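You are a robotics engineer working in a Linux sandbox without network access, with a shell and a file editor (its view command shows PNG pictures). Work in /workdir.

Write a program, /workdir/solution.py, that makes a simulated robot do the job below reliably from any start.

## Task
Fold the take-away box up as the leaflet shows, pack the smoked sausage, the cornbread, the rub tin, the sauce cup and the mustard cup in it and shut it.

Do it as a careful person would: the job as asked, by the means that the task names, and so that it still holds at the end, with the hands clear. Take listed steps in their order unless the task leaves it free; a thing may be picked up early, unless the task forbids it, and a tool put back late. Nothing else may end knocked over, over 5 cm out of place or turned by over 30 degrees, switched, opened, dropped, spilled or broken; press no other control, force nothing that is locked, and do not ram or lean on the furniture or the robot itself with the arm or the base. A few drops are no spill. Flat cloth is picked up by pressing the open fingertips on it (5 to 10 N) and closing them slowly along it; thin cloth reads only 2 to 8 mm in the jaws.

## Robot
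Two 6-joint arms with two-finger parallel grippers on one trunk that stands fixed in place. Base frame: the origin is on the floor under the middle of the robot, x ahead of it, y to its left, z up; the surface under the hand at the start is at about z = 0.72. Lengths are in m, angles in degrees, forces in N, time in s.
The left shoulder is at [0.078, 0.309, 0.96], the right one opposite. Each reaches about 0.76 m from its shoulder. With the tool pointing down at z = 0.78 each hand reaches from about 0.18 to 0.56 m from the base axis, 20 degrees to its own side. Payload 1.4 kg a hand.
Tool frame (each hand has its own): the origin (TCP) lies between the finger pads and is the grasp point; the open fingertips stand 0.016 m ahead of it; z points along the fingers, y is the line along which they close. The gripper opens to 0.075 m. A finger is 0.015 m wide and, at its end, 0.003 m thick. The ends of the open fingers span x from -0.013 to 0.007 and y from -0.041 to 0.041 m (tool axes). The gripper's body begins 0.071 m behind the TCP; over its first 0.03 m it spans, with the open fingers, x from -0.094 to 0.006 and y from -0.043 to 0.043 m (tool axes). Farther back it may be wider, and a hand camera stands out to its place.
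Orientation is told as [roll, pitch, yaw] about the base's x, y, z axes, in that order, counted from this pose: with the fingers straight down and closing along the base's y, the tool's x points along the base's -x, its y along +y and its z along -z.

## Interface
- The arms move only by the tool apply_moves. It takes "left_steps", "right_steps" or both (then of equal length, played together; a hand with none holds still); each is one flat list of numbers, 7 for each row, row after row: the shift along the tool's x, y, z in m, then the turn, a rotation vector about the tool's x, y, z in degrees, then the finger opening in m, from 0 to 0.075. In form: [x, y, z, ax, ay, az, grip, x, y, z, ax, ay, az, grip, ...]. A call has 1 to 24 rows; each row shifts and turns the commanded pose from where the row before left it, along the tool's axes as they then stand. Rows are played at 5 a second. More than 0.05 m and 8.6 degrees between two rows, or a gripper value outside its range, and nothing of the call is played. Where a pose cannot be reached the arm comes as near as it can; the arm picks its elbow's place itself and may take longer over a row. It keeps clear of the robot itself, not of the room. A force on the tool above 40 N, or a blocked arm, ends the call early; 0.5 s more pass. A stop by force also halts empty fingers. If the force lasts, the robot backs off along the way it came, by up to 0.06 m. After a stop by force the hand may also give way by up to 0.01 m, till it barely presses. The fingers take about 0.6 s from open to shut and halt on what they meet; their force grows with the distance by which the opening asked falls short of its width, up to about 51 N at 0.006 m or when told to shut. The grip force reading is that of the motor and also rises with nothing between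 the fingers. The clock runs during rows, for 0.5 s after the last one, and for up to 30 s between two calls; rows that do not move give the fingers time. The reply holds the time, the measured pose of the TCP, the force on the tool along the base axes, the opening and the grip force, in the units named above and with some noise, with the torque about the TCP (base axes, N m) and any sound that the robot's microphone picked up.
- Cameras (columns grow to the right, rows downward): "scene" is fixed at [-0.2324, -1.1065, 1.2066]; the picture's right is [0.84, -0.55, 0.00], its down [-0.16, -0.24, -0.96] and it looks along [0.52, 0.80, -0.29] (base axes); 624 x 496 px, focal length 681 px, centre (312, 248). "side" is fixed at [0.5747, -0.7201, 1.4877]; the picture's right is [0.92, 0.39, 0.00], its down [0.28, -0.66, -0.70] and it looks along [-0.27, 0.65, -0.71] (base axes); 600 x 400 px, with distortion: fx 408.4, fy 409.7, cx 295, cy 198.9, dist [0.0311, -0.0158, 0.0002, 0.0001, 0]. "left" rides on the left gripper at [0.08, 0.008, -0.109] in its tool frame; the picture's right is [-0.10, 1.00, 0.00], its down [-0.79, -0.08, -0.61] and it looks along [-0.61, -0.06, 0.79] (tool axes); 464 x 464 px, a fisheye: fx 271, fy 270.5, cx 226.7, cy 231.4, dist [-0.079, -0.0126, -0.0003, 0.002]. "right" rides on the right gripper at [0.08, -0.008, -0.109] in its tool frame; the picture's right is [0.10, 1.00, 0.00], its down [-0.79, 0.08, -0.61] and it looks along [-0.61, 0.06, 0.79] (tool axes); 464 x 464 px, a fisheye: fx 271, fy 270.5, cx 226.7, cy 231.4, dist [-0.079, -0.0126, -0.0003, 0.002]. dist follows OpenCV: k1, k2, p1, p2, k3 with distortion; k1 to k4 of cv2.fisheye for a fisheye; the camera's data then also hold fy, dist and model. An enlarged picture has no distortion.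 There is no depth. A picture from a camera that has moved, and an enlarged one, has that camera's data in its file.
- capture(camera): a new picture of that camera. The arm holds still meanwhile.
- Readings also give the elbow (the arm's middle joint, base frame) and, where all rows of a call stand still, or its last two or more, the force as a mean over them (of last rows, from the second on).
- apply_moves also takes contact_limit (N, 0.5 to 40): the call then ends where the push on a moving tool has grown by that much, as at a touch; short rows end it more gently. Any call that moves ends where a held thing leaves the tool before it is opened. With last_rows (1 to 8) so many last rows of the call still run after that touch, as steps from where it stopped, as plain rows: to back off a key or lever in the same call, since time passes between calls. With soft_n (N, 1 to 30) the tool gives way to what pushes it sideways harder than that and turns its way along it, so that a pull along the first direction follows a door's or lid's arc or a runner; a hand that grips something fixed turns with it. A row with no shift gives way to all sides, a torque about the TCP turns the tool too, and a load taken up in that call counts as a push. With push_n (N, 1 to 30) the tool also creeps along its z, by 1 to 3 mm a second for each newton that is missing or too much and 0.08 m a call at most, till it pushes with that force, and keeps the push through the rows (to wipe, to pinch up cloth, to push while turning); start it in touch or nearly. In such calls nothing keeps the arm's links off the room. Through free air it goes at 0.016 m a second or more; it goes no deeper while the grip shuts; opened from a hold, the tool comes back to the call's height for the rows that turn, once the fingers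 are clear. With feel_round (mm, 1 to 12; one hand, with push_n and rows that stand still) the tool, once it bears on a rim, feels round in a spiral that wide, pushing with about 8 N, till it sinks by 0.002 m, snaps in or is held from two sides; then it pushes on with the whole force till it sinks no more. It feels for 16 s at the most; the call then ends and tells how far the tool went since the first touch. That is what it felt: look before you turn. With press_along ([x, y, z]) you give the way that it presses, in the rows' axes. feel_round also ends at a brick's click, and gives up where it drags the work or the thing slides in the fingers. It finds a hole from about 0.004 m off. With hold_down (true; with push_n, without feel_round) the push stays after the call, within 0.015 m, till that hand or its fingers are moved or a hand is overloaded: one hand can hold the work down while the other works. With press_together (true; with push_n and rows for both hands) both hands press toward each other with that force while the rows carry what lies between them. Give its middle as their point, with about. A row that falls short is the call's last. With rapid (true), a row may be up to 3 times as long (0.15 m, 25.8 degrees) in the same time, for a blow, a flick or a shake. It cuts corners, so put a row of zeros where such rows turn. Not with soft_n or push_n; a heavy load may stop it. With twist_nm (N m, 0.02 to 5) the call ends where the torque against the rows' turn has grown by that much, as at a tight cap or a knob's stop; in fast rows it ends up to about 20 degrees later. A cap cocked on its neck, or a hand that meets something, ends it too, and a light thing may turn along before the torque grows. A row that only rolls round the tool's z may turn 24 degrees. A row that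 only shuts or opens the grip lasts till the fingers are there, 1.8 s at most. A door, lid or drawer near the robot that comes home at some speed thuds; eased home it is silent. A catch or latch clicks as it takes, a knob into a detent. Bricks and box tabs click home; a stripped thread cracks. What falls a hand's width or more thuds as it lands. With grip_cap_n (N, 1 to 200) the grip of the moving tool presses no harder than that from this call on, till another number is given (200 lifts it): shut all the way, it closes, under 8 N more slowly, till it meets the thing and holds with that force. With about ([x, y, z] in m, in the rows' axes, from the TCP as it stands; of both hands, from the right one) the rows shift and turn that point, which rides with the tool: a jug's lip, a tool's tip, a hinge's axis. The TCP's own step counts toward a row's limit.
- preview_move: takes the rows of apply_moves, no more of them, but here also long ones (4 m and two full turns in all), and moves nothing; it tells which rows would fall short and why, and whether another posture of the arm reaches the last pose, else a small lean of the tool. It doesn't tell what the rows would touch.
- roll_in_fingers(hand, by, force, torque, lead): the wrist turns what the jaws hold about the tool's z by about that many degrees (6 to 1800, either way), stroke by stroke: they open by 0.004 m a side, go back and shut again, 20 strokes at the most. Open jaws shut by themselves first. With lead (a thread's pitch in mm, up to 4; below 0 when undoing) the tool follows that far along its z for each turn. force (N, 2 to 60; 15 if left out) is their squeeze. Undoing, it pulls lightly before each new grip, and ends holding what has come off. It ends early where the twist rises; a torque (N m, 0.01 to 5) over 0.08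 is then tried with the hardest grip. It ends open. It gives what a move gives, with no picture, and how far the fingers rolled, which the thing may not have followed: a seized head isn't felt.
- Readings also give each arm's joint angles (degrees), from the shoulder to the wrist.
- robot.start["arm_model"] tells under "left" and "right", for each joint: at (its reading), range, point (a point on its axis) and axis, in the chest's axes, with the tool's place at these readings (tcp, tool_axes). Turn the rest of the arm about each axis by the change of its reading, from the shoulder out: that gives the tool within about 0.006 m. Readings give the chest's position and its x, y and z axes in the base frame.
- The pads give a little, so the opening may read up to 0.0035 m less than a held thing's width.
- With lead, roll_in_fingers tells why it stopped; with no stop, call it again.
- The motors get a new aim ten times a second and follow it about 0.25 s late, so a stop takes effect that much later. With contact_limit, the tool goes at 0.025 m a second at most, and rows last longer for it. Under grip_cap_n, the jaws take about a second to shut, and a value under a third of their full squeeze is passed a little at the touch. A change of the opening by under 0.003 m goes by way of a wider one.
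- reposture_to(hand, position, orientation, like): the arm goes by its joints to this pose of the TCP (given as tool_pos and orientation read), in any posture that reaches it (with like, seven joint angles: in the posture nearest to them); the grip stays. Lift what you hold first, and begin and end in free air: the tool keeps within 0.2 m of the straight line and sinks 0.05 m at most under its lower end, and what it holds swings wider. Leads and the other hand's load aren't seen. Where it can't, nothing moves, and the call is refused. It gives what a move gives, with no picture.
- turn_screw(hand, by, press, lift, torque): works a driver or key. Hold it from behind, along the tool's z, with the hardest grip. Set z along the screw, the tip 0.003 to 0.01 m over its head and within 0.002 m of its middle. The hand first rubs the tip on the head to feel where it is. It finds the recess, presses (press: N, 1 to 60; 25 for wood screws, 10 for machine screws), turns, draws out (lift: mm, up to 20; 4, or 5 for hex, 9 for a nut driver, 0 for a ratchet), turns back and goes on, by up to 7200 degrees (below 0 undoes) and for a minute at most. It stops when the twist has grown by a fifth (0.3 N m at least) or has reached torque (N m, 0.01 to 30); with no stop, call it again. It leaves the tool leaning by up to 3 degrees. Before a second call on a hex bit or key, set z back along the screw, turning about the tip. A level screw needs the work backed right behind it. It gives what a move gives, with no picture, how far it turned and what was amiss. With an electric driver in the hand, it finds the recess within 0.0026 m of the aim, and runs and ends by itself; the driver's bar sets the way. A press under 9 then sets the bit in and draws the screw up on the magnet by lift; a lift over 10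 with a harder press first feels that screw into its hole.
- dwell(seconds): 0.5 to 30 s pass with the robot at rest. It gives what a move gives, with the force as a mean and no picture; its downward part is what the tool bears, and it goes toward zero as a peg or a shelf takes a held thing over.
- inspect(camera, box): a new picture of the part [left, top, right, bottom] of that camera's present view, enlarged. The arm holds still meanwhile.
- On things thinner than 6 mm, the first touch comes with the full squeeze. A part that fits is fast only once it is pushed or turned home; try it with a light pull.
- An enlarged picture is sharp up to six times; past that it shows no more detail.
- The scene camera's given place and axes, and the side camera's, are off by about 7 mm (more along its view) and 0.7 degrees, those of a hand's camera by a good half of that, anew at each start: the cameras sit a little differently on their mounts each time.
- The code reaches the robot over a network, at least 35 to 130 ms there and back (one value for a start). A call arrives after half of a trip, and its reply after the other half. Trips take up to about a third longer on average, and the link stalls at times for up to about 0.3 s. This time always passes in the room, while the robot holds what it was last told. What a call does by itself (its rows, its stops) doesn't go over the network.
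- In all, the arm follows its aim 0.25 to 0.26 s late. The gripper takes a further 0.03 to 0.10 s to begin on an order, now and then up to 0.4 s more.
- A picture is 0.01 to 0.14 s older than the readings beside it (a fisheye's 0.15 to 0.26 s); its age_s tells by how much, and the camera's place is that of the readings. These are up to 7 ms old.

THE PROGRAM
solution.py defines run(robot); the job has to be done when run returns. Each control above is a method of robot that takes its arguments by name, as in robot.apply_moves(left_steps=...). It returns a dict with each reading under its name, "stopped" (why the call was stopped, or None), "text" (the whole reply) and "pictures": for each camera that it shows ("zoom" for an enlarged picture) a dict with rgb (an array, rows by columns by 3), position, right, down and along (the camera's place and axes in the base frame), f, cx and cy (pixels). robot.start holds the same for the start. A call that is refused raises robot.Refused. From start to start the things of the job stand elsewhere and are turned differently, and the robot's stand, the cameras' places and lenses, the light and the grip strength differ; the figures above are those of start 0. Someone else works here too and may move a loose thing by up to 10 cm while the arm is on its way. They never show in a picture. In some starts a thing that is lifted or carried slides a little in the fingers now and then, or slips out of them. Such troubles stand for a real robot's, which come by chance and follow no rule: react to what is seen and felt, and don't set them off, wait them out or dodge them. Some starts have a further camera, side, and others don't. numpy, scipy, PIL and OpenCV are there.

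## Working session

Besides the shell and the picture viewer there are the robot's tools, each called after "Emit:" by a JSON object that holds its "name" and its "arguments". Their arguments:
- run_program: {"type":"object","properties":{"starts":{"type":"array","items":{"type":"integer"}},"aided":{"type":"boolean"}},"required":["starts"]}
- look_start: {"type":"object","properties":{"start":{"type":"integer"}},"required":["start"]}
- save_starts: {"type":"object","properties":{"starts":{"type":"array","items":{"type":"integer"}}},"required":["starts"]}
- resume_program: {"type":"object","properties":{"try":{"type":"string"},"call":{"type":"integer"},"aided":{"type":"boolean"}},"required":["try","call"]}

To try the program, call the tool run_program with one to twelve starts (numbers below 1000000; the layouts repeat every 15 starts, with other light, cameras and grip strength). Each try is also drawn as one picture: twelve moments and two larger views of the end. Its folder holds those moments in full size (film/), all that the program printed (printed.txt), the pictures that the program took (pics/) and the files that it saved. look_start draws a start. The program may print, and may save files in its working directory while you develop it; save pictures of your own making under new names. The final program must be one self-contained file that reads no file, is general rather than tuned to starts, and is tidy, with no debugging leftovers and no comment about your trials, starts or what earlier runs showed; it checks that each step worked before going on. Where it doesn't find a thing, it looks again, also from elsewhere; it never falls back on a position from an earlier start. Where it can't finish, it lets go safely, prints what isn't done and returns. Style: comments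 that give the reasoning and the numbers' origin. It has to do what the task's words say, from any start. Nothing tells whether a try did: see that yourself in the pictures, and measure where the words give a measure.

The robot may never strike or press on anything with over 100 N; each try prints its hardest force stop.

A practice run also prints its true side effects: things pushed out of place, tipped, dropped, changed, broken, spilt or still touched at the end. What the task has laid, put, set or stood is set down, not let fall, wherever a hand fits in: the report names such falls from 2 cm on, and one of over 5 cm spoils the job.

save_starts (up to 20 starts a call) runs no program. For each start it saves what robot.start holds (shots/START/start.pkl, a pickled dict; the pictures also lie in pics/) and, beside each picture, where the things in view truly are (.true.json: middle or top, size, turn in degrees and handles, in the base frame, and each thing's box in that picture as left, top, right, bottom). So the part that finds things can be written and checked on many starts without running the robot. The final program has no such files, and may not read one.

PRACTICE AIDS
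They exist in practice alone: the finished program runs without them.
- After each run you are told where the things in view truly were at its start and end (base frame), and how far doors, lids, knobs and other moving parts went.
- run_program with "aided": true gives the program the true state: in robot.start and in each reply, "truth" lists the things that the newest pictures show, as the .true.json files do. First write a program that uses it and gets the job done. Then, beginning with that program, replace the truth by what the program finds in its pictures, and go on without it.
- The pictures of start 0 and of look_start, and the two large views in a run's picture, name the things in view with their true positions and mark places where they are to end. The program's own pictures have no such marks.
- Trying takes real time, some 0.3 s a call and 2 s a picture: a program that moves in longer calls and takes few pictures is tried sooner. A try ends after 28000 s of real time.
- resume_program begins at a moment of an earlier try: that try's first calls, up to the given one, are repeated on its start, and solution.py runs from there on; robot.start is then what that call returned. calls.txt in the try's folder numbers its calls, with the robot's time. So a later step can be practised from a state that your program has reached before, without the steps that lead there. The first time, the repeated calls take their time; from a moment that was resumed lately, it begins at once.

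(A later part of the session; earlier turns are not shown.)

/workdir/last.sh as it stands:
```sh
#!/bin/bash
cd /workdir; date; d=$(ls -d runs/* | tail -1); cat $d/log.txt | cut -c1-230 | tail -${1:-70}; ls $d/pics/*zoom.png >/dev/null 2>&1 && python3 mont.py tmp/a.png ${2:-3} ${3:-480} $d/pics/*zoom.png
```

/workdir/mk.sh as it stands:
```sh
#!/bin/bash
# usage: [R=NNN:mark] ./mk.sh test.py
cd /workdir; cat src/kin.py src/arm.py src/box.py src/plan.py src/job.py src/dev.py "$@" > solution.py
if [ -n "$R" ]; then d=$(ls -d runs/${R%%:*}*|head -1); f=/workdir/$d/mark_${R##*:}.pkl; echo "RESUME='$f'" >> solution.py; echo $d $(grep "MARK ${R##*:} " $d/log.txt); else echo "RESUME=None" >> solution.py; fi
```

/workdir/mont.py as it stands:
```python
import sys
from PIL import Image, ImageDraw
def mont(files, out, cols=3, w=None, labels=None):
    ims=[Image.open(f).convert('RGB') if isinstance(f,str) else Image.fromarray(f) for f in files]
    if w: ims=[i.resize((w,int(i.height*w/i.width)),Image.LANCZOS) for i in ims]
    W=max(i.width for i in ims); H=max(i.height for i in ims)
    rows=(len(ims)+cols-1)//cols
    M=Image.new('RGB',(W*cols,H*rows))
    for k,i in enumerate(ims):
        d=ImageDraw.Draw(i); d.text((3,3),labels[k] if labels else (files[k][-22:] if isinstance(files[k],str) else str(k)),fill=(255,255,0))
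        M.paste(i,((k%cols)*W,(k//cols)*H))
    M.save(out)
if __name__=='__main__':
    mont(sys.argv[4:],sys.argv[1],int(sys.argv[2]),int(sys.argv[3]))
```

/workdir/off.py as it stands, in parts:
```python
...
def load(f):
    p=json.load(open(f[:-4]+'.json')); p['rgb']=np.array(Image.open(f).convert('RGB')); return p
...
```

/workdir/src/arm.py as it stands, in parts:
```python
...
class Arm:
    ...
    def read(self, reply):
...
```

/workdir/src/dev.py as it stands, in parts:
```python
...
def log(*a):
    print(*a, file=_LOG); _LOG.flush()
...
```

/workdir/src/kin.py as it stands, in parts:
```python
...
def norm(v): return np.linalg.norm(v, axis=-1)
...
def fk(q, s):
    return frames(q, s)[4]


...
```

```bash
cd /workdir; cat src/kin.py src/arm.py src/box.py
```

```text
import numpy as np
from scipy.spatial.transform import Rotation as Rot

rad = np.radians
DOWN = np.diag([-1.0, 1.0, -1.0])
LINKS = np.array([0.264, 0.25225, 0.074])
CRANK = 0.24018
WRIST = np.array([0.044, 0.0, 0.1663])
LIMITS = rad([[-148, -88, 2, -88, 2, -118], [173, 118, 175, 88, 178, 118]])


def turn(axis, a):
    """Rotation matrices about the x (0), y (1) or z (2) axis by the angles a."""
    a = np.asarray(a, float)
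    R = np.zeros(a.shape + (3, 3))
    j, k = (axis + 1) % 3, (axis + 2) % 3
    R[..., axis, axis] = 1
    R[..., j, j] = R[..., k, k] = np.cos(a)
    R[..., k, j] = np.sin(a)
    R[..., j, k] = -np.sin(a)
    return R


def RX(deg): return turn(0, rad(deg))
def RY(deg): return turn(1, rad(deg))
def RZ(deg): return turn(2, rad(deg))
def rv(v): return Rot.from_rotvec(v).as_matrix()
def logm(R): return Rot.from_matrix(R).as_rotvec()
def norm(v): return np.linalg.norm(v, axis=-1)
def unit(v): return np.asarray(v, float) / norm(v)[..., None]
def mul(R, v): return (R @ np.asarray(v, float)[..., None])[..., 0]
def apply(T, p): return mul(T[..., :3, :3], p) + T[..., :3, 3]


def pose(p, R=np.eye(3)):
    p = np.asarray(p, float)
    T = np.zeros(np.broadcast_shapes(p.shape[:-1], R.shape[:-2]) + (4, 4))
    T[..., :3, :3], T[..., :3, 3], T[..., 3, 3] = R, p, 1
    return T


def inv(T):
    R = np.swapaxes(T[..., :3, :3], -1, -2)
    return pose(-mul(R, T[..., :3, 3]), R)


def between(A, B, t):
    return pose(A[:3, 3] + np.multiply.outer(t, B[:3, 3] - A[:3, 3]),
                A[:3, :3] @ rv(np.multiply.outer(t, logm(A[:3, :3].T @ B[:3, :3]))))


def frames(q, s):
    """Poses of upper arm, forearm, the two wrist links and the tool; s is 1 for the right arm, -1 for the left."""
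    A = turn(2, s * q[..., 0])
    p = np.array([0.06, -0.3 * s, 0.96]) + 0.02 * A[..., 0]
    out = []
    for a, length in zip((q[..., 1], q[..., 1] + q[..., 2] - CRANK, q[..., 1:4].sum(-1)), LINKS):
        R = A @ turn(1, a)
        out.append(pose(p, R))
        p = p + length * R[..., 2]
    R = R @ turn(0, s * (q[..., 4] - np.pi / 2))
    out.append(pose(p, R))
    R = R @ turn(2, s * q[..., 5])
    return out + [pose(p + R @ WRIST, R)]


def fk(q, s):
    return frames(q, s)[4]


def jacobian(q, s):
    F = frames(q, s)
    axes = np.array([[0, 0, s], F[0][:3, 1], F[1][:3, 1], F[2][:3, 1], s * F[3][:3, 0], s * F[3][:3, 2]])
    points = np.array([[0.06, -0.3 * s, 0]] + [F[i][:3, 3] for i in (0, 1, 2, 3, 3)])
    return np.vstack([np.cross(axes, F[4][:3, 3] - points).T, axes.T])


def ik(T, s):
    """Joint angles (elbow up) for tool poses, and how far the worst joint is from its end (below 0: out of reach)."""
    W = T[..., :3, 3] - T[..., :3, :3] @ WRIST - [0.06, -0.3 * s, 0.96]
    az = np.arctan2(W[..., 1], W[..., 0])
    M = turn(2, -az) @ T[..., :3, :3]
    pitch = np.arctan2(M[..., 0, 2], M[..., 2, 2]) % (2 * np.pi)
    u = np.hypot(W[..., 0], W[..., 1]) - 0.02 - LINKS[2] * np.sin(pitch)
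    v = W[..., 2] - LINKS[2] * np.cos(pitch)
    c = (u * u + v * v - LINKS[0] ** 2 - LINKS[1] ** 2) / (2 * LINKS[0] * LINKS[1])
    bend = np.arccos(np.clip(c, -1, 1))
    q2 = np.arctan2(u, v) - np.arctan2(LINKS[1] * np.sin(bend), LINKS[0] + LINKS[1] * np.cos(bend))
    q = np.stack([s * az, q2, bend + CRANK, pitch - q2 - bend - CRANK,
                  np.pi / 2 - s * np.arcsin(np.clip(M[..., 1, 2], -1, 1)), s * np.arctan2(M[..., 1, 0], M[..., 1, 1])], -1)
    room = np.minimum(q - LIMITS[0], LIMITS[1] - q).min(-1)
    return q, np.minimum(room, np.where(c < 1, bend - 0.25, 0.75 - c))


# ---------------------------------------------------------------- driving the arms

JOINTS = [0, 1, 3, 4, 5, 6]
PLAY = rad([0.42, 1.2, 0.9, 0.85, 0.9, 0.95])
SLACK = rad([0.22, 0.11, 0.0, 0.09, 0.19, 0.2])
BIAS = rad([0.0, -0.2, -0.1, 0.0, 0.0, 0.0])
STIFF = np.array([67, 67, 60, 11, 14, 8.5])
TIP = np.array([0.0, 0.0, 0.016])
OPEN = 0.075
UP = np.array([0.0, 0.0, 1.0])


class Trouble(Exception):
    """A step didn't work out."""


class Arm:
    """Plans in the joints' true angles and queues rows; Rig.run plays them."""

    def __init__(self, start, side):
        self.side, self.s = side, 1 if side == 'right' else -1
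        self.off = np.zeros(6)
        self.qc = rad(start[side + '_joint angles'])[JOINTS]
        self.read(start)
        self.qd, self.dir = self.q.copy(), np.zeros(6)
        self.grip, self.push, self.at = OPEN, np.zeros(3), TIP
        self.rows = []

    def read(self, reply):
        if self.side + '_joint angles' not in reply:
            return
        self.qr = rad(reply[self.side + '_joint angles'])[JOINTS]
        self.qs = self.qr - SLACK * np.clip((self.qc - self.qr) / rad(0.4), -1, 1)
        self.width = reply[self.side + '_gripper_width']
        self.squeeze = reply[self.side + '_gripper_force']
        self.force = np.array(reply[self.side + '_ft_force'])

    @property
    def q(self): return self.qs + self.off

    @property
    def T(self): return fk(self.q, self.s)

    @property
    def aim(self): return fk(self.qd, self.s)

    def bend(self, q, push, at):
        """How far the soft joints must be driven past q to press with that force at the tool's point `at`."""
        if not np.any(push):
            return 0
        return jacobian(q, self.s).T @ np.r_[push, np.cross(fk(q, self.s)[:3, :3] @ at, push)] / STIFF

    def follow(self, path, grip=None, push=None, at=None):
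        """Queues joint angles row by row; opening and push glide to their new values on the way."""
        n = len(path)
        grips = np.linspace(self.grip, self.grip if grip is None else grip, n + 1)[1:]
        pushes = np.linspace(self.push, self.push if push is None else push, n + 1)[1:]
        self.at = self.at if at is None else at
        for q, self.grip, self.push in zip(path, grips, pushes):
            self.dir = np.clip(self.dir + (q - self.qd) / rad(0.15), -1, 1)
            self.qd = q
            self.rows.append((q - self.off + BIAS + (PLAY + SLACK) * self.dir + self.bend(q, self.push, self.at), self.grip))
        return self

    def line(self, T, v=0.15, w=38, n=None, **more):
        A = self.aim
        n = n or int(5 * max(norm(T[:3, 3] - A[:3, 3]) / v, norm(logm(A[:3, :3].T @ T[:3, :3])) / rad(w))) + 1
        path, room = ik(between(A, T, np.arange(1, n + 1) / n), self.s)
        if room.min() < -0.03:
            raise Trouble('the %s arm cannot reach %s' % (self.side, T[:3, 3].round(3)))
        return self.follow(path, **more)

    def shift(self, d, **more):
        return self.line(pose(d) @ self.aim, **more)

    def stay(self, n=1, **more):
        return self.follow([self.qd] * n, **more)

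    def swing(self, q, **more):
        F = fk(np.linspace(self.qd, q, 13), self.s)
        turns = norm(logm(np.swapaxes(F[:-1, :3, :3], 1, 2) @ F[1:, :3, :3]))
        n = int(12 * max(norm(np.diff(F[:, :3, 3], axis=0)).max() / 0.044, turns.max() / rad(7.6))) + 1
        return self.follow(np.linspace(self.qd, q, n + 1)[1:], **more)


class Rig:
    def __init__(self, robot):
        self.robot = robot
        self.arms = self.left, self.right = Arm(robot.start, 'left'), Arm(robot.start, 'right')

    def other(self, arm):
        return self.left if arm is self.right else self.right

    def call(self, name, **arguments):
        reply = getattr(self.robot, name)(**arguments)
        for arm in self.arms:
            arm.read(reply)
        return reply

    def sync(self, arm, T):
        """Rows are steps from the last command, so the command is first set to a known pose."""
        q = ik(T, arm.s)[0]
        self.call('reposture_to', hand=arm.side, position=T[:3, 3].tolist(),
                  orientation=Rot.from_matrix(T[:3, :3] @ DOWN).as_euler('xyz', degrees=True).tolist(),
                  like=np.insert(np.degrees(q), 2, 0).tolist())
        arm.qc, arm.qd, arm.dir, arm.push, arm.rows = q, q + arm.off, np.zeros(6), np.zeros(3), []

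    def run(self, **options):
        """Plays the queued rows of both arms together."""
        queues = {arm: arm.rows for arm in self.arms if arm.rows}
        steps = {arm: [] for arm in queues}
        for arm in queues:
            arm.rows = []
        for i in range(max(map(len, queues.values()), default=0)):
            legs = {}
            for arm, rows in queues.items():
                q, grip = rows[min(i, len(rows) - 1)]
                last = steps[arm][-1][1] if steps[arm] else arm.qc
                q = np.clip(q, LIMITS[0] + 0.005, LIMITS[1] - 0.005)
                legs[arm] = fk(last, arm.s), fk(q, arm.s), q, grip
            # A row may go 0.05 m and 8.6 degrees (0.150 rad) at the most.
            k = 1 + int(max(max(norm(A[:3, 3] - B[:3, 3]) / 0.049, norm(logm(A[:3, :3].T @ B[:3, :3])) / 0.148)
                            for A, B, _, _ in legs.values()))
            for arm, (A, B, q, grip) in legs.items():
                P = between(A, B, np.linspace(0, 1, k + 1))
                for j, D in enumerate(inv(P[:-1]) @ P[1:]):
                    row = np.r_[D[:3, 3], np.degrees(logm(D[:3, :3])), np.clip(grip, 0, OPEN)]
                    steps[arm].append((row, q if j == k - 1 else ik(P[j + 1], arm.s)[0]))
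        for i in range(0, max(map(len, steps.values()), default=0), 24):
            for arm, rows in steps.items():
                arm.qc = rows[i:i + 24][-1][1]
            reply = self.call('apply_moves', **options, **{arm.side + '_steps': np.concatenate([r for r, _ in rows[i:i + 24]]).tolist()
                                                           for arm, rows in steps.items()})
            if reply['stopped']:
                for arm in steps:
                    arm.qc, arm.qd, arm.push = arm.qr, arm.q, np.zeros(3)
            if reply['stopped'] or 'out of reach' in reply['text']:
                raise Trouble('a move fell short: %s' % (reply['stopped'] or [l for l in reply['text'].split('\n') if 'reach' in l][0]))

    def settle(self, *arms, tol=0.0012, tries=2):
        """Nudges each joint that friction has left short of its aim."""
        self.run()
        for _ in range(tries):
            for arm in arms:
                if norm(arm.aim[:3, 3] - arm.T[:3, 3]) > tol:
                    way = np.sign(arm.qd - arm.q) * (np.abs(arm.qd - arm.q) > rad(0.08))
                    lead = np.maximum((arm.qc + arm.off - arm.q - BIAS) * way, 0.85 * PLAY + SLACK)
                    arm.rows.append((np.where(way, arm.qd - arm.off + BIAS + way * lead, arm.qc), arm.grip))
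                    arm.dir = np.where(way, way, arm.dir)
            self.run()


# ---------------------------------------------------------------- the box

# Box frame: origin on the table under the floor's middle, y toward the lid, x across. Panels are given as they
# lie in the flat blank: parent, a point on the crease, the way the panel extends from it, and its outline.
CARD = 0.003
PANELS = {'floor': (None, None, None, [(-.1015, -.089), (.1015, -.089), (.1015, .089), (-.1015, .089)])}
for name, parent, y0, y1, w0, w1 in (('front', 'floor', -.089, -.142, .102, .102), ('top', 'front', -.142, -.149, .0985, .0985),
                                     ('inner', 'top', -.149, -.1997, .0985, .096), ('back', 'floor', .089, .142, .102, .102),
                                     ('lid', 'back', .142, .310, .097, .097), ('flap', 'lid', .310, .356, .095, .082)):
    PANELS[name] = (parent, (0, y0), (0, np.sign(y0)), [(-w0, y0), (w0, y0), (w1, y1), (-w1, y1)])
for x, tag in ((1, '+'), (-1, '-')):
    PANELS['side' + tag] = ('floor', (.1015 * x, 0), (x, 0), np.multiply([(.1015, -.0857), (.1545, -.0857), (.1545, .0857), (.1015, .0857)], (x, 1)))
    for y, end in ((-1, 'front ear'), (1, 'back ear')):
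        PANELS[end + tag] = ('side' + tag, (.129 * x, .0857 * y), (0, y),
                             np.multiply([(.105, .0857), (.153, .0857), (.153, .126), (.141, .1455), (.105, .1455)], (x, y)))
    PANELS['wing' + tag] = ('lid', (.097 * x, .23), (x, 0), np.multiply(
        [(.097, .149), (.108, .152), (.122, .164), (.134, .18), (.142, .198), (.142, .286), (.097, .304)], (x, 1)))


def unfold(angles):
    """For each panel, the transform from its place in the flat blank to its place at these crease angles (degrees)."""
    T = {'floor': np.eye(4)}
    for name, (parent, point, out, _) in PANELS.items():
        if parent:
            p = np.array([*point, CARD / 2])
            R = rv(rad(angles.get(name, 0)) * np.array([out[1], -out[0], 0.0]))
            T[name] = T[parent] @ pose(p - R @ p, R)
    return T


def slabs(B, angles, without=()):
    """The panels as (pose, half size) of cuboids in the base frame."""
    out = []
    for name, T in unfold(angles).items():
        if name not in without:
            low, high = np.min(PANELS[name][3], 0), np.max(PANELS[name][3], 0)
            out.append((B @ T @ pose([*(low + high) / 2, CARD / 2]), np.array([*(high - low) / 2, CARD / 2])))
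    return out
```

```bash
cd /workdir; cat src/plan.py src/job.py src/dev.py t8.py src/cam.py
```

```text
# ---------------------------------------------------------------- choosing postures

# The arm as balls: link (see frames), centre, radius, and which finger the ball rides on.
BALLS = np.array(
    [[4, x, f * y, z, r, f] for x, y, z, r in ((0, .002, .011, .005), (-.003, .003, -.002, .007), (0, .006, -.02, .008), (-.025, .006, -.023, .008),
                                              (-.003, .01, -.04, .011), (-.045, .01, -.04, .011), (-.007, .013, -.055, .014),
                                              (-.045, .013, -.057, .014), (-.082, .013, -.056, .014)) for f in (1, -1)]
    + [[4, x, y, -.081, .018, 0] for x in (-.08, -.044, -.008) for y in (-.043, 0, .043)]
    + [[4, .088, 0, -.115, .018, 0], [4, .055, 0, -.11, .009, 0], [4, .025, 0, -.11, .01, 0],
       [3, 0, 0, .045, .032, 0], [3, 0, 0, 0, .03, 0], [2, -.035, 0, .068, .03, 0], [2, -.068, 0, .068, .034, 0], [2, 0, 0, 0, .046, 0],
       [1, 0, 0, .19, .031, 0], [1, 0, 0, .13, .034, 0], [1, -.012, 0, .07, .042, 0], [1, 0, 0, 0, .052, 0]])
RADII = BALLS[:, 4]
FINGERTIPS = 4
TABLE = 0.72
TRUNK = (pose([0, 0, 0.835]), np.array([0.162, 0.45, 0.035]))


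def balls(q, s, width):
    F = np.stack(frames(q, s), -3)[..., BALLS[:, 0].astype(int), :, :]
    return apply(F, BALLS[:, 1:4] + np.multiply.outer(np.multiply.outer(width, BALLS[:, 5]), [0, 0.5, 0]))


def gaps(C, cuboids):
    """Each ball's distance from the nearest of the cuboids."""
    best = np.full(C.shape[:-1], 1.0)
    for T, half in cuboids:
        d = np.abs((C - T[:3, 3]) @ T[:3, :3]) - half
        best = np.minimum(best, norm(np.maximum(d, 0)) + np.minimum(d.max(-1), 0))
    return best - RADII


def body_gap(C):
    column = norm(np.stack([C[..., 0] - 0.06, np.abs(C[..., 1]) - 0.3, np.maximum(C[..., 2] - 0.99, 0)], -1)) - 0.07 - RADII
    return np.minimum(gaps(C, [TRUNK]), column)[..., :-4].min(-1)


def arm_gap(C, D):
    d2 = (C * C).sum(-1)[..., :, None] + (D * D).sum(-1)[..., None, :] - 2 * C @ np.swapaxes(D, -1, -2)
    return (np.sqrt(np.maximum(d2, 0)) - RADII[:, None] - RADII).min((-1, -2))


def short(gap, least, ample):
    """Cost of a clearance: nothing when ample, 1 at the least that will do, steeply more below."""
    u = np.maximum((ample - gap) / (ample - least), 0)
    return u * u + 20 * np.maximum(u - 1, 0)


def attitudes(leans=(0, 12, 24, 36, 48), step=15):
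    """Tool orientations: every spin about the fingers, leaning by these angles from straight down toward every side."""
    tilts = [rv(rad(lean) * np.array([np.cos(a), np.sin(a), 0])) for lean in leans
             for a in np.linspace(0, 2 * np.pi, min(16, 1 + int(lean * 0.6)), endpoint=False)]
    return (np.array(tilts)[:, None] @ RZ(np.arange(0, 360, step)) @ DOWN).reshape(-1, 3, 3)


def tip_at(p, R, at=TIP):
    return pose(p - mul(R, at), R)


class Plan:
    """One arm's way through some poses, with its cost."""

    def __init__(self, arm, T, q, C, cost, index):
        self.arm, self.T, self.q, self.C, self.cost, self.index = arm, T, q, C, cost, index


def options(arm, T, width, cost=0.0, card=(), fixed=(), keep=40):
    """The best of the candidate ways T (way, step, 4, 4) for this arm. card holds the box's slabs at each step; the
    fingertips may touch those, and the table. fixed are things to keep well clear of."""
    q, room = ik(T, arm.s)
    room = room.min(1)
    index = np.flatnonzero((room > rad(2.5)) & (np.abs(np.diff(q, axis=1)).max((1, 2), initial=0) < 1.2))
    q = q[index]
    C = balls(q, arm.s, width)
    cost = np.broadcast_to(cost, len(T))[index] + short(room[index], rad(3), rad(14)) + short(body_gap(C).min(1), 0.018, 0.04)
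    cost += short((C[..., 2] - RADII - TABLE)[..., FINGERTIPS:].min((1, 2)), 0.003, 0.01)
    cost += short(gaps(C, fixed).min((1, 2)), 0.008, 0.03)
    if len(card):
        near = np.min([gaps(C[:, i], cuboids) for i, cuboids in enumerate(card)], 0)
        cost += short(near[:, FINGERTIPS:FINGERTIPS + 4].min(1), -0.003, 0.004) + short(near[:, FINGERTIPS + 4:].min(1), 0.002, 0.015)
    return [Plan(arm, T[index[i]], q[i], C[i], cost[i], index[i]) for i in np.argsort(cost)[:keep]]


def effort(plan):
    """A slight cost for getting there, so that an arm doesn't swing round for nothing."""
    return 0.12 * np.abs(plan.q[0] - plan.arm.qd).max()


def pair(first, second):
    """The two plans, one of each list, that go best together, and their cost."""
    best = (np.inf, None, None)
    if first and second:
        D = np.array([b.C for b in second])
        costs = np.array([b.cost + effort(b) for b in second])
        for a in first:
            if a.cost + costs.min() < best[0]:
                total = a.cost + effort(a) + costs + short(arm_gap(a.C, D).min(1), 0.018, 0.05)
                i = total.argmin()
                if total[i] < best[0]:
                    best = (total[i], a, second[i])
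    return best


def route(arm, goal, cuboids, others, start=None):
    """Joint angles to swing through to the goal, clear of the cuboids, the table and the other arm's balls; else None."""
    start = arm.qd if start is None else start

    def slack(q):
        C = balls(q, arm.s, arm.grip)
        return np.minimum.reduce([gaps(C, cuboids).min(-1) - 0.015, (C[..., 2] - RADII).min(-1) - TABLE - 0.02,
                                  body_gap(C) - 0.025, arm_gap(C, others) - 0.025])

    need = min(0, slack(np.array([start, goal])).min() - 0.002)
    t = np.linspace(0, 1, 22)[:, None]
    if slack(start + t * (goal - start)).min() >= need:
        return [goal]
    rng = np.random.default_rng(0)
    for spread in (0.15, 0.3, 0.55):
        via = start + rng.uniform(0.1, 0.9, (150, 1)) * (goal - start) + rng.normal(size=(150, 6)) * spread * [1, 0.7, 0.7, 1, 1, 1.5]
        via = np.clip(via, LIMITS[0] + 0.1, LIMITS[1] - 0.1)
        via = via[(slack(via) > 0) & (ik(fk(via, arm.s), arm.s)[1] > 0.05) & (np.abs(via[:, 4] - np.pi / 2) < 1.2)]
        for v in sorted(via, key=lambda v: norm(v - start) + norm(v - goal))[:50]:
            if slack(np.r_[start + t * (v - start), v + t * (goal - v)]).min() >= need:
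                return [v, goal]


# ---------------------------------------------------------------- folding

ATTITUDES = attitudes()
LEAN = np.degrees(np.arccos(np.clip(-ATTITUDES[:, 2, 2], -1, 1)))


class Job:
    def __init__(self, robot):
        self.rig = Rig(robot)
        self.B = np.eye(4)
        self.angles = {name: 0.0 for name in PANELS if name != 'floor'}
        self.fixed = []

    def card(self, without=(), **angles):
        return slabs(self.B, {**self.angles, **angles}, without)

    def home(self, arm):
        return ik(pose([0.33, -0.36 * arm.s, 0.93], DOWN), arm.s)[0]

    def travel(self, arm, goal, grip=None):
        """Queues a swing through free air; the other arm makes way if it has to."""
        other = self.rig.other(arm)
        things = self.card() + self.fixed
        way = route(arm, goal, things, balls(other.qd, other.s, other.grip))
        if way is None:
            raise Trouble('no free way for the %s arm' % arm.side)
        for q in way:
            arm.swing(q, grip=grip)

    def bring(self, *plans, grips):
        """Takes the arms to the first poses of their plans."""
        rig = self.rig
        rig.run()
        things = self.card() + self.fixed
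        now = {arm: balls(arm.qd, arm.s, arm.grip) for arm in rig.arms}
        goal = {plan.arm: plan.q[0] for plan in plans}
        grips = dict(zip(goal, grips))
        for arm in rig.arms:
            other = rig.other(arm)
            if arm not in goal and arm_gap(now[arm], plans[0].C).min() < 0.04:
                goal[arm] = self.home(arm)
        for order in ([*goal], [*goal][::-1]):
            where, ways = dict(now), []
            for arm in order:
                ways.append(route(arm, goal[arm], things, where[rig.other(arm)]) if arm_gap(balls(goal[arm], arm.s, OPEN), where[rig.other(arm)]) > 0.01 else None)
                where[arm] = balls(goal[arm], arm.s, grips.get(arm, arm.grip))
                if ways[-1] is None:
                    break
            else:
                for arm, way in zip(order, ways):
                    for q in way:
                        arm.swing(q, grip=grips.get(arm))
                    rig.run()
                return
        for arm in rig.arms:
            self.travel(arm, self.home(arm))
            rig.run()
        for plan in plans:
            self.travel(plan.arm, plan.q[0], grips[plan.arm])
            rig.run()

    def hinge(self, name, **angles):
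        """Frame of a crease: origin on it, x along the parent panel outward, z the parent's inner normal, y along it."""
        parent, point, out, _ = PANELS[name]
        return self.B @ unfold({**self.angles, **angles})[parent] @ pose([*point, CARD / 2], turn(2, np.arctan2(out[1], out[0])))

    def pinch_up(self, name, reach, rolls=(24,)):
        """Lifts a flat panel with one hand: one fingertip pins the card inside the crease, the other squeezes
        the panel's cut edge and takes it along as the hand rolls."""
        H = self.hinge(name)
        inside = reach + 0.010 - OPEN
        ways, costs, marks = [], [], []
        for along in (0, -0.03, 0.03):
            for lean in (0, -12, 12, -24, 24, -36, 36):
                for side in (1, -1):
                    R = H[:3, :3] @ RY(-np.array([0, 0, rolls[-1]])) @ RX(lean) @ RZ(90 * side) @ DOWN
                    at = TIP + [0, side * OPEN / 2, 0]
                    ways.append(tip_at(apply(H, [[inside, along, h] for h in (0.07, 0, 0)]), R, at))
                    costs.append((lean / 30) ** 2 + abs(along) * 5)
                    marks.append(side)
        plans = [p for arm in self.rig.arms for p in options(arm, np.array(ways), OPEN, np.array(costs), [self.card()] * 3, self.fixed)]
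        plan = min(plans, key=lambda p: p.cost + effort(p))
        log('pinch', plan.arm.side, plan.cost, plan.index)
        arm, side = plan.arm, marks[plan.index]
        self.bring(plan, grips=[OPEN])
        inner = TIP + [0, side * OPEN / 2, 0]
        spot, R = apply(plan.T[1], inner), plan.T[1][:3, :3]
        for roll in rolls:
            sync_truth(self); D = self.hinge(name) @ inv(H); spot, R = apply(D @ plan.T[1], inner), (D @ plan.T[1])[:3, :3]
            arm.line(pose(0.02 * UP) @ D @ plan.T[1])
            self.rig.settle(arm)
            arm.line(tip_at(spot, rv(rad(2) * H[:3, 1]) @ R, inner), v=0.04).stay(3, push=-14 * UP, at=TIP + 0.4 * (inner - TIP)).stay(1)
            arm.grip = reach - 0.003
            arm.stay(5)
            self.rig.run(grip_cap_n=15)
            self.note('shut', arm)
            at = TIP + [0, side * arm.width / 2, 0]
            spot, R = apply(arm.aim, at), arm.aim[:3, :3]
            arm.stay(2, push=-20 * UP, at=TIP + 0.8 * (at - TIP))
            for a in np.linspace(0, roll, 8)[1:]:
                arm.line(tip_at(spot, rv(-rad(a) * H[:3, 1]) @ R, at), n=1, at=at)
            self.rig.run()
            self.note('rolled', arm)
            arm.grip = OPEN
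            arm.stay(2, push=np.zeros(3)).shift(0.015 * UP + 0.008 * H[:3, 0])
            self.rig.run(grip_cap_n=200)
            self.note('off', arm)
        arm.line(plan.T[0])
        self.rig.run()

    def holds(self, arm, spots, card, steps):
        """Ways to pin the floor with both open fingertips."""
        R = self.B[:3, :3] @ RZ(np.arange(0, 360, 15))[:, None] @ RY([0, 15, -15, 30, -30, 45, -45]) @ DOWN
        R = R.reshape(-1, 3, 3)
        p = apply(self.B, [[[*spot, h] for h in (0.085, CARD)] for spot in spots])
        T = tip_at(p[:, None], R[None, :, None]).reshape(-1, 2, 4, 4)
        cost = np.tile(0.5 * (1 - R[:, 2, 2] ** 2), len(spots))
        plans = options(arm, T, OPEN, cost, [[], card], self.fixed, keep=150)
        for plan in plans:
            plan.C = plan.C[[1] * steps]
        return plans

    def press(self, plan, force=18):
        plan.arm.line(pose(0.01 * UP) @ plan.T[1]).line(plan.T[1], v=0.04).stay(3, push=-force * UP, at=TIP)

    def lift(self, plan):
        plan.arm.stay(2, push=np.zeros(3)).line(plan.T[0])

    def sweep(self, H, R, reach, angles, along=0.0, overlap=0.012):
        """Tool poses (one row of them for each orientation R) at which the shut fingertips have pushed a panel of
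        that reach round its crease H to these angles: the finger's flank leads the edge, later its tip the face."""
        local = H[:3, :3].T @ R
        upward = np.arctan2(-local[:, 2, 2], -local[:, 0, 2])[:, None]
        a = rad(angles)
        b = np.maximum(a, upward)
        ray = lambda a: np.stack([np.cos(a), 0 * a, np.sin(a)], -1)
        out = ray(b - np.pi / 2)
        stand_off = CARD / 2 + np.abs(out @ local[..., :2]) @ [0.0065, 0.004]
        p = reach * ray(a) - overlap * ray(b) + stand_off[..., None] * out + [0, along, 0]
        return tip_at(apply(H, p), R[:, None])

    def fold_side(self, tag, end=172):
        name, x = 'side' + tag, 1 if tag == '+' else -1
        H, reach = self.hinge(name), 0.053
        first = self.angles[name]
        angles = np.linspace(first, end, 9)
        local = H[:3, :3].T @ ATTITUDES
        # The flank that meets the edge mustn't overhang it: the fingers' backs slope by 14 degrees, their webs by 45.
        overhang = np.degrees(np.arctan2(local[:, 0, 2], -local[:, 2, 2])) + 14 * np.abs(local[:, 0, 1]) + 45 * np.maximum(local[:, 0, 0], 0)
        use = overhang < 20
        R, cost = ATTITUDES[use], (LEAN[use] / 60) ** 2 + np.maximum(overhang[use] + 5, 0) / 25
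        card = [self.card(**{name: a}) for a in (first, first, *angles)]
        best = (np.inf,)
        for arm in self.rig.arms:
            strokes = []
            for along in (0, 0.035, -0.035):
                T = self.sweep(H, R, reach, angles, along)
                T[..., 2, 3] += np.maximum(0, TABLE + 0.002 + np.abs(T[..., 2, :2]) @ [0.0065, 0.003] - apply(T, TIP)[..., 2])
                ready = pose(0.01 * H[:3, 0]) @ T[:, :1]
                T = np.concatenate([pose(0.075 * UP) @ ready, ready, T], 1)
                strokes += options(arm, T, 0.0, cost + abs(along) * 8, card, self.fixed, keep=25)
            spots = [(-x * d, y) for d in (0.0, 0.035) for y in (-0.045, 0, 0.045)]
            holds = self.holds(self.rig.other(arm), spots, self.card(**{name: 175}), 11)
            best = min(best, pair(strokes, holds), key=lambda b: b[0])
        cost, stroke, hold = best
        log('side', tag, stroke.arm.side, cost, stroke.cost, hold.cost, (self.B[:3, :3].T @ stroke.T[0][:3, :3]).T[1:].round(2).tolist())
        self.bring(hold, stroke, grips=[OPEN, 0.0])
        arm, R = stroke.arm, stroke.T[0][:3, :3]
        along = apply(inv(H) @ stroke.T[2], TIP)[1]
        self.press(hold)
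        arm.line(pose(0.012 * UP) @ stroke.T[1]).line(stroke.T[1], v=0.03)
        self.rig.settle(arm)
        self.note('ready', arm, hold.arm)
        return H, stroke, hold, along

    def slide(self, goal):
        """Drags the blank under two fingertips to the pose goal."""
        D = goal @ inv(self.B)
        plans = []
        for arm in self.rig.arms:
            R = (self.B[:3, :3] @ RZ(np.arange(0, 360, 15))[:, None] @ RY([0, 15, -15, 30, -30, 45, -45]) @ DOWN).reshape(-1, 3, 3)
            T = np.concatenate([tip_at(apply(self.B, [0, y, CARD]), R) for y in (0.04, 0)])[:, None]
            T = np.concatenate([pose(0.08 * UP) @ T, T, D @ T, pose(0.08 * UP) @ D @ T], 1)
            plans += options(arm, T, OPEN, np.tile(1 - R[:, 2, 2] ** 2, 2), [[], self.card(), [], []], self.fixed)
        plan = min(plans, key=lambda p: p.cost + effort(p))
        arm = plan.arm
        self.bring(plan, grips=[OPEN])
        self.press(plan, 9)
        drag = 3.5 * unit(plan.T[2][:3, 3] - plan.T[1][:3, 3] + 1e-9)
        arm.stay(1, push=drag - 9 * UP).line(plan.T[2], v=0.08, w=15).stay(1)
        self.rig.run(); self.note('slid', arm)
        arm.stay(2, push=np.zeros(3)).line(plan.T[3])
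        self.rig.run()
        self.B = goal


import pickle, traceback, time
np.set_printoptions(precision=4, suppress=True, linewidth=200)
_LOG = open('log.txt', 'w')
def log(*a):
    print(*a, file=_LOG); _LOG.flush()
TN = {'front wall':'front','wall top':'top','inner wall':'inner','back wall':'back','lid':'lid','lid flap':'flap'}
for _w,_t in (('right','+'),('left','-')):
    TN.update({_w+' side':'side'+_t,_w+' front ear':'front ear'+_t,_w+' back ear':'back ear'+_t,_w+' lid wing':'wing'+_t})
class Spy:
    def __init__(s, robot):
        s.r=robot; s.start=robot.start; s.Refused=robot.Refused; s.n=0; s.truth={}; s.fresh={}; s.heard=[]; s.take(robot.start)
    def take(s, r):
        s.last=r
        if 'truth' in r:
            s.fresh={t['name'].replace('take-away box ','').replace('take-away ',''):t for t in r['truth']}; s.truth.update(s.fresh)
        s.heard+=[l for l in r.get('text','').split('\n') if any(w in l for w in ('sound','click','heard','thud','microphone'))]
    def __getattr__(s, name):
        def f(**a):
            r=getattr(s.r,name)(**a); s.n+=1; s.take(r); return r
        return f
def true_B(job):
    b=job.rig.robot.truth['box']; return pose([*b['centre'][:2],.72],RZ(b['yaw']))
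def true_angles(job):
    return {TN[n]:t['now'] for n,t in job.rig.robot.truth.items() if n in TN}
def sync_truth(job):
    job.B=true_B(job); job.angles.update(true_angles(job))
def note(job, tag='', *arms):
    sp=job.rig.robot; B=true_B(job); o=[]; mm=lambda v:','.join('%.0f'%(x*1e3) for x in v)
    for a in arms:
        T=inv(B)@a.T; c=apply(T,TIP); h=T[:3,1]*a.width/2
        o.append('%s %s e %s F %s w%.0f g%.0f'%(a.side[0],mm(c) if a.width<.012 else mm(c-h)+'/'+mm(c+h),mm(c-apply(inv(B)@a.aim,TIP)),mm(B[:3,:3].T@a.force/1e3),a.width*1e3,a.squeeze))
    b=sp.truth['box']; d=inv(job.B)@B
    ang={TN[n]:t['now'] for n,t in sp.fresh.items() if n in TN}; seen=job.__dict__.setdefault('_seen',{})
    ch={n:v for n,v in ang.items() if abs(v-seen.get(n,0))>.9}; seen.update(ch)
    log(sp.n,tag,'|',*o,'|',' '.join('%s=%.0f'%(n.replace(' ear','E'),v) for n,v in ch.items()),'| dB %s %.0f'%(mm(d[:2,3]),np.degrees(logm(d[:3,:3])[2]))+(' z%.0f t%.0f'%((b['centre'][2]-.721)*1e3,b['tilt']) if b['tilt']>0 or b['centre'][2]>.7225 else '')+('' if 'box' in sp.fresh else ' stale'),*sp.heard); sp.heard=[]
Job.note=note
def snap(job, p=(0,0,0.03), half=0.13, cam='scene'):
    job.rig.run()
    c=job.rig.robot.start['pictures'][cam]; d=apply(job.B,p)-c['position']; z=d@c['along']
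    u,v=c['cx']+c['f']*(d@c['right'])/z,c['cy']+c['f']*(d@c['down'])/z; h=c['f']*half/z
    H,W=c['rgb'].shape[:2]; hw=h*W/H; u=np.clip(u,hw,W-hw); v=np.clip(v,h,H-h)
    return job.rig.call('inspect',camera=cam,box=[int(u-hw),int(v-h),int(u+hw),int(v+h)])
def setup5(robot):
    job=Job(Spy(robot)); rig=job.rig; L,R=rig.arms
    R.off=rad([-0.38,0.81,0.08,1.16,0.01,-0.18]); L.off=rad([-0.8,-0.34,1.51,1.82,-0.41,-0.89])
    for a in rig.arms: rig.sync(a,fk(job.home(a),a.s))
    sync_truth(job)
    for n in ('serving board','sauce board'):
        c,yaw,size={'serving board':([.405,.308,.735],78,[.05,.115,.018]),'sauce board':([.416,-.437,.735],-97,[.04,.125,.02])}[n]
        job.fixed.append((pose(c,RZ(yaw)),np.array(size)))
    job.fixed.append((pose([.699,-.203,.725],RZ(9.5)@RY(27))@pose([.05,0,.145]),np.array([.05,.205,.145])))
    return job,rig,L,R
def mark(job, name):
    job.rig.run(); sp=job.rig.robot
    d={k:v for k,v in job.__dict__.items() if k!='rig'}
    arms=[a.__dict__ for a in job.rig.arms]
    def plain(o):
        if isinstance(o,dict): return {k:plain(v) for k,v in o.items()}
        if isinstance(o,Arm): return '@'+o.side
        return o
    try: pickle.dump((sp.n,plain(d),arms,sp.start,sp.truth),open('mark_%s.pkl'%name,'wb')); log('MARK',name,sp.n)
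    except Exception as e: log('mark failed',e)
def restore(robot):
    n,d,arms,start,truth=pickle.load(open(RESUME,'rb'))
    sp=Spy(robot); sp.start=start; sp.n=n; sp.truth={**truth,**sp.truth}; job=Job(sp)
    by={'@'+a.side:a for a in job.rig.arms}
    job.__dict__.update({k:by.get(v,v) if isinstance(v,str) else v for k,v in d.items()})
    for a,v in zip(job.rig.arms,arms): a.__dict__.update(v)
    return job,job.rig,*job.rig.arms
def begin(robot): return restore(robot) if RESUME else setup5(robot)
def run(robot):
    try: main(robot)
    except Exception: log(traceback.format_exc()[-700:])
def main(robot):
    job,rig,L,R=begin(robot)
    B0=job.B
    for tag in '-+':
        name='side'+tag
        job.slide(pose([-.09,0,0])@B0 if tag=='-' else B0); snap(job); sync_truth(job); job.note('B')
        job.pinch_up(name,0.053,(20,26)); snap(job); sync_truth(job); mark(job,'pinched'+tag)
        H,stroke,hold,along=job.fold_side(tag); arm=stroke.arm; Rr=stroke.T[0][:3,:3]
        snap(job); top=2*true_angles(job)[name]+12
        for end in ((90,135,175) if tag=='-' else (175,)):
            a0=true_angles(job)[name]
            A=np.arange(a0,end+7,7.5); A[-1]=end
            T=job.sweep(H,Rr[None],.053,A,along)[0]
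            def force(a):
                e=a-.5*(max(a,top)-12); d=H[:3,:3]@[np.cos(rad(a)),0,np.sin(rad(a))]
                return np.cross(d,H[:3,1])*(.13*max(e,0)*(1.25 if a>90 else 1))-d*2.5*(a<70)
            for i,(a,t) in enumerate(zip(A,T)):
                arm.line(t,n=1+(i==0),push=force(a))
                if i%3==2: rig.run(); job.note('a%.0f f%.1f'%(a,norm(force(a))),arm)
            rig.run(); job.note('end %d'%end,arm,hold.arm); snap(job); top=max(top,true_angles(job)[name])
            if end==175:
                rig.call('dwell',seconds=3); job.note('dwell',arm)
            A=np.arange(end,.5*(end-12)-25,-12)
            for a,t in zip(A,job.sweep(H,Rr[None],.053,A,along)[0]): arm.line(t,n=1,push=force(a)*.5*(a>70))
            arm.stay(1,push=np.zeros(3)); rig.run(); job.note('back',arm); rig.call('dwell',seconds=3); job.note('dwell',arm)
        arm.shift(.07*UP); job.lift(hold); rig.run(); snap(job); job.note('done'); sync_truth(job); mark(job,'side'+tag)
import cv2

class View:
    def __init__(s, pic):
        s.rgb = np.asarray(pic['rgb']); s.h, s.w = s.rgb.shape[:2]
        s.T = pose(pic['position'], Rot.from_matrix(np.array([pic['right'], pic['down'], pic['along']]).T).as_matrix())
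        s.f = np.array([pic['f'], pic.get('fy', pic['f'])]); s.c = np.array([pic['cx'], pic['cy']])
        s.model = pic.get('model'); s.k = pic.get('dist')
    def pix(s, X, T=None):
        T = s.T if T is None else T
        d = (np.asarray(X) - T[:3, 3]) @ T[:3, :3]
        if s.model == 'fisheye':
            r = np.hypot(d[..., 0], d[..., 1]) + 1e-12; t = np.arctan2(r, d[..., 2]); u = np.minimum(t, 1.25) ** 2; k = s.k
            m = d[..., :2] * (t * (1 + u * (k[0] + u * (k[1] + u * (k[2] + u * k[3])))) / r)[..., None]
        else:
            m = d[..., :2] / np.maximum(d[..., 2:], 1e-3)
            if s.model == 'radial':
                k = s.k; x, y = m[..., 0], m[..., 1]; u = np.minimum(x * x + y * y, 1.5)
                m = m * (1 + u * (k[0] + u * (k[1] + u * k[4])))[..., None] + np.stack([2 * k[2] * x * y + k[3] * (u + 2 * x * x), k[2] * (u + 2 * y * y) + 2 * k[3] * x * y], -1)
        return m * s.f + s.c
    def ray(s, uv, T=None):
        T = s.T if T is None else T
        m = (np.asarray(uv, float) - s.c) / s.f
        if s.model == 'fisheye':
            r = np.hypot(m[..., 0], m[..., 1]) + 1e-12; t = r.copy(); k = s.k
            for _ in range(12):
                u = np.minimum(t, 1.25) ** 2; t = r / (1 + u * (k[0] + u * (k[1] + u * (k[2] + u * k[3]))))
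            d = np.concatenate([m * (np.sin(t) / r)[..., None], np.cos(t)[..., None]], -1)
        else:
            if s.model == 'radial':
                m0 = m; k = s.k
                for _ in range(8):
                    u = (m * m).sum(-1); m = m0 / (1 + u * (k[0] + u * (k[1] + u * k[4])))[..., None]
            d = np.concatenate([m, np.ones(m.shape[:-1] + (1,))], -1); d /= np.linalg.norm(d, axis=-1, keepdims=True)
        return d @ T[:3, :3].T
    def hit(s, uv, z, T=None):
        T = s.T if T is None else T
        d = s.ray(uv, T)
        return T[:3, 3] + d * ((z - T[2, 3]) / d[..., 2:])
    def sample(s, X, img=None, T=None):
        uv = s.pix(X, T).astype(np.float32)
        return cv2.remap(s.rgb if img is None else img, uv[..., 0], uv[..., 1], cv2.INTER_LINEAR)
```

```bash
cd /workdir; ./last.sh; ls runs/024*/ runs/024*/film | head -50; python3 - <<'E'
import json
d=json.load(open('/workdir/shots/5/pics/000_scene.true.json')) if __import__('os').path.exists('/workdir/shots/5/pics/000_scene.true.json') else None
print(type(d)); 
for t in (d if isinstance(d,list) else d.get('things',[])): print(t)
E
ls shots/5/pics
```

```text
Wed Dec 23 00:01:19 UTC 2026
4 slid | r 0,35,1/75,30,1 e 2,2,-2 F -7,-1,9 w75 g0 |  | dB 56,-1 4
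6 B | |  | dB 0,0 0
pinch right 0.22764507376099266 5
12 shut | r -92,-5,-4/-147,-7,-7 e 2,-5,-5 F -2,-1,15 w55 g9 |  | dB -6,-1 -1
13 rolled | r -88,-4,-5/-138,-5,11 e 7,-3,-7 F -3,-1,18 w52 g8 | side-=22 | dB -6,-1 -1
14 off | r -97,-5,17/-167,-6,41 e -5,-5,4 F -0,0,-1 w74 g0 | side-=5 | dB -6,-1 -1
18 shut | r -95,-2,-4/-147,-1,-6 e -1,-3,-5 F -2,0,15 w52 g7 |  | dB -6,-1 0
Traceback (most recent call last):
  File "solution.py", line 679, in run
    try: main(robot)
         ~~~~^^^^^^^
  File "solution.py", line 687, in main
    job.pinch_up(name,0.053,(20,26)); snap(job); sync_truth(job); mark(job,'pinched'+tag)
    ~~~~~~~~~~~~^^^^^^^^^^^^^^^^^^^^
  File "solution.py", line 513, in pinch_up
    self.rig.run()
    ~~~~~~~~~~~~^^
  File "solution.py", line 232, in run
    raise Trouble('a move fell short: %s' % (reply['stopped'] or [l for l in reply['text'].split('\n') if 'reach' in l][0]))
<run_path>.Trouble: a move fell short: stopped in row 9 (right hand): the arm was blocked (hand on something outside); the commanded pose is now the measured one

runs/024_start5/:
calls.txt
film
film.png
log.txt
pics
printed.txt
solution.py

runs/024_start5/film:
00_0s.png
01_6s.png
02_6s.png
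03_11s.png
04_17s.png
05_17s.png
06_28s.png
07_28s.png
08_34s.png
09_40s.png
10_40s.png
11_43s.png
<class 'dict'>
{'name': 'take-away box', 'centre': [0.45, -0.016, 0.721], 'size': [0.203, 0.178, 0.003], 'yaw': -175.0, 'tilt': 0, 'foot_top_z': [0.72, 0.723], 'box': [260, 258, 390, 301]}
{'name': 'smoked sausage', 'centre': [0.361, 0.318, 0.739], 'size': [0.1, 0.022, 0.022], 'yaw': 168.0, 'tilt': 0, 'foot_top_z': [0.728, 0.75], 'box': [243, 221, 285, 231]}
{'name': 'take-away box inside', 'top': [0.45, -0.018, 0.723], 'size': [0.176, 0.141], 'yaw': -175.0}
{'name': 'cornbread', 'centre': [0.479, 0.293, 0.741], 'size': [0.046, 0.046, 0.027], 'yaw': 78.0, 'tilt': 0, 'foot_top_z': [0.728, 0.755], 'box': [304, 218, 325, 233]}
{'name': 'rub tin', 'centre': [0.501, -0.447, 0.739], 'size': [0.049, 0.049, 0.022], 'yaw': -97.0, 'tilt': 0, 'foot_top_z': [0.728, 0.75], 'box': [398, 368, 443, 407]}
{'name': 'sauce cup', 'centre': [0.332, -0.426, 0.742], 'size': [0.044, 0.044, 0.028], 'yaw': -97.0, 'tilt': 0, 'foot_top_z': [0.728, 0.756], 'box': [249, 367, 288, 406]}
{'name': 'mustard cup', 'centre': [0.416, -0.437, 0.742], 'size': [0.044, 0.044, 0.028], 'yaw': -97.0, 'tilt': 0, 'foot_top_z': [0.728, 0.756], 'box': [325, 366, 364, 405]}
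{'name': 'take-away box right lid wing', 'centre': [0.352, -0.255, 0.721], 'handles': [[0.337, -0.269, 0.721]], 'moves': 'turns', 'axis': [-0.08, 1.0, 0.0], 'pivot': [0.373, -0.25, 0.721], 'now': 0.0, 'shut_open': [90.0, 0.0], 'box': [257, 314, 301, 360]}
{'name': 'take-away box lid flap', 'centre': [0.478, -0.347, 0.721], 'handles': [[0.479, -0.362, 0.721]], 'moves': 'turns', 'axis': [-1.0, -0.08, 0.0], 'pivot': [0.476, -0.325, 0.721], 'now': 0.0, 'shut_open': [90.0, 0.0], 'box': [306, 345, 445, 376]}
{'name': 'take-away box lid', 'centre': [0.469, -0.242, 0.721], 'moves': 'turns', 'axis': [-1.0, -0.08, 0.0], 'pivot': [0.462, -0.158, 0.721], 'now': 0.0, 'shut_open': [90.0, 0.0], 'box': [281, 300, 443, 363]}
{'name': 'sauce board', 'centre': [0.416, -0.437, 0.724], 'size': [0.1, 0.25, 0.008], 'yaw': -97.0, 'tilt': 0, 'foot_top_z': [0.72, 0.728], 'box': [228, 373, 466, 431]}
{'name': 'take-away box right front ear', 'centre': [0.313, 0.087, 0.721], 'handles': [[0.315, 0.11, 0.721]], 'moves': 'turns', 'axis': [1.0, 0.08, 0.0], 'pivot': [0.314, 0.058, 0.721], 'now': -0.0, 'shut_open': [90.0, 0.0], 'box': [233, 259, 259, 270]}
{'name': 'take-away box right back ear', 'centre': [0.332, -0.142, 0.721], 'handles': [[0.338, -0.164, 0.721]], 'moves': 'turns', 'axis': [-1.0, -0.08, 0.0], 'pivot': [0.329, -0.113, 0.721], 'now': 0.0, 'shut_open': [90.0, 0.0], 'box': [243, 299, 277, 317]}
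{'name': 'take-away box right side', 'centre': [0.322, -0.027, 0.721], 'moves': 'turns', 'axis': [-0.08, 1.0, 0.0], 'pivot': [0.349, -0.025, 0.721], 'now': 0.0, 'shut_open': [90.0, 0.0], 'box': [233, 268, 273, 304]}
{'name': 'take-away box back wall', 'centre': [0.46, -0.132, 0.721], 'moves': 'turns', 'axis': [-1.0, -0.08, 0.0], 'pivot': [0.458, -0.105, 0.721], 'now': -0.0, 'shut_open': [90.0, 0.0], 'box': [274, 289, 401, 313]}
{'name': 'take-away box left lid wing', 'centre': [0.587, -0.235, 0.721], 'handles': [[0.604, -0.246, 0.721]], 'moves': 'turns', 'axis': [0.08, -1.0, 0.0], 'pivot': [0.566, -0.234, 0.721], 'now': 0.0, 'shut_open': [90.0, 0.0], 'box': [400, 301, 464, 343]}
000_left.json
000_left.png
000_left.true.json
000_right.json
000_right.png
000_right.true.json
000_scene.json
000_scene.png
000_scene.true.json
000_side.json
000_side.png
000_side.true.json
```

View /workdir/start0/pics/000_side.png

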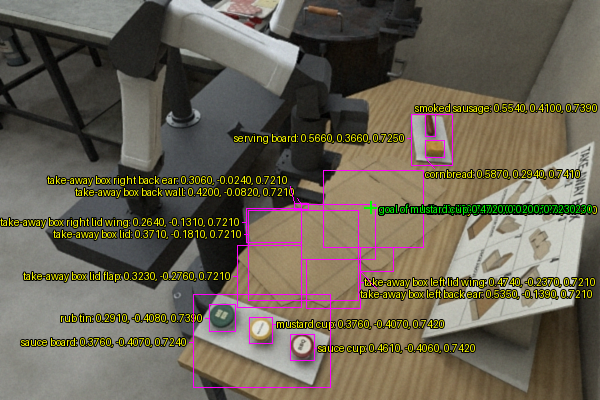

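```bash
cd /workdir; sed -e "s/for tag in '-+':/for tag in '+':/" -e "s/^        job.slide.*$//" -e "s/if tag=='-' else (175,)/if tag=='+' else (175,)/" t8.py > t9.py; python3 - <<'E'
import re
s=open('/workdir/src/arm.py').read()
s=s.replace("""            if reply['stopped']:
                for arm in steps:
""","""            if reply['stopped']:
                log('STOP', reply['stopped'], [(a.side, np.degrees(a.qc - a.qr).round(1), norm(fk(a.qc, a.s)[:3, 3] - fk(a.qr, a.s)[:3, 3])) for a in steps])
                for arm in steps:
""")
open('/workdir/src/arm.py','w').write(s)
E
./mk.sh t9.py; cat runs/024*/calls.txt | tail -5 | cut -c1-300
```

```text
15 33.7 s apply_moves
16 34.5 s apply_moves
17 35.3 s apply_moves
18 40.3 s apply_moves
19 43.1 s apply_moves
```

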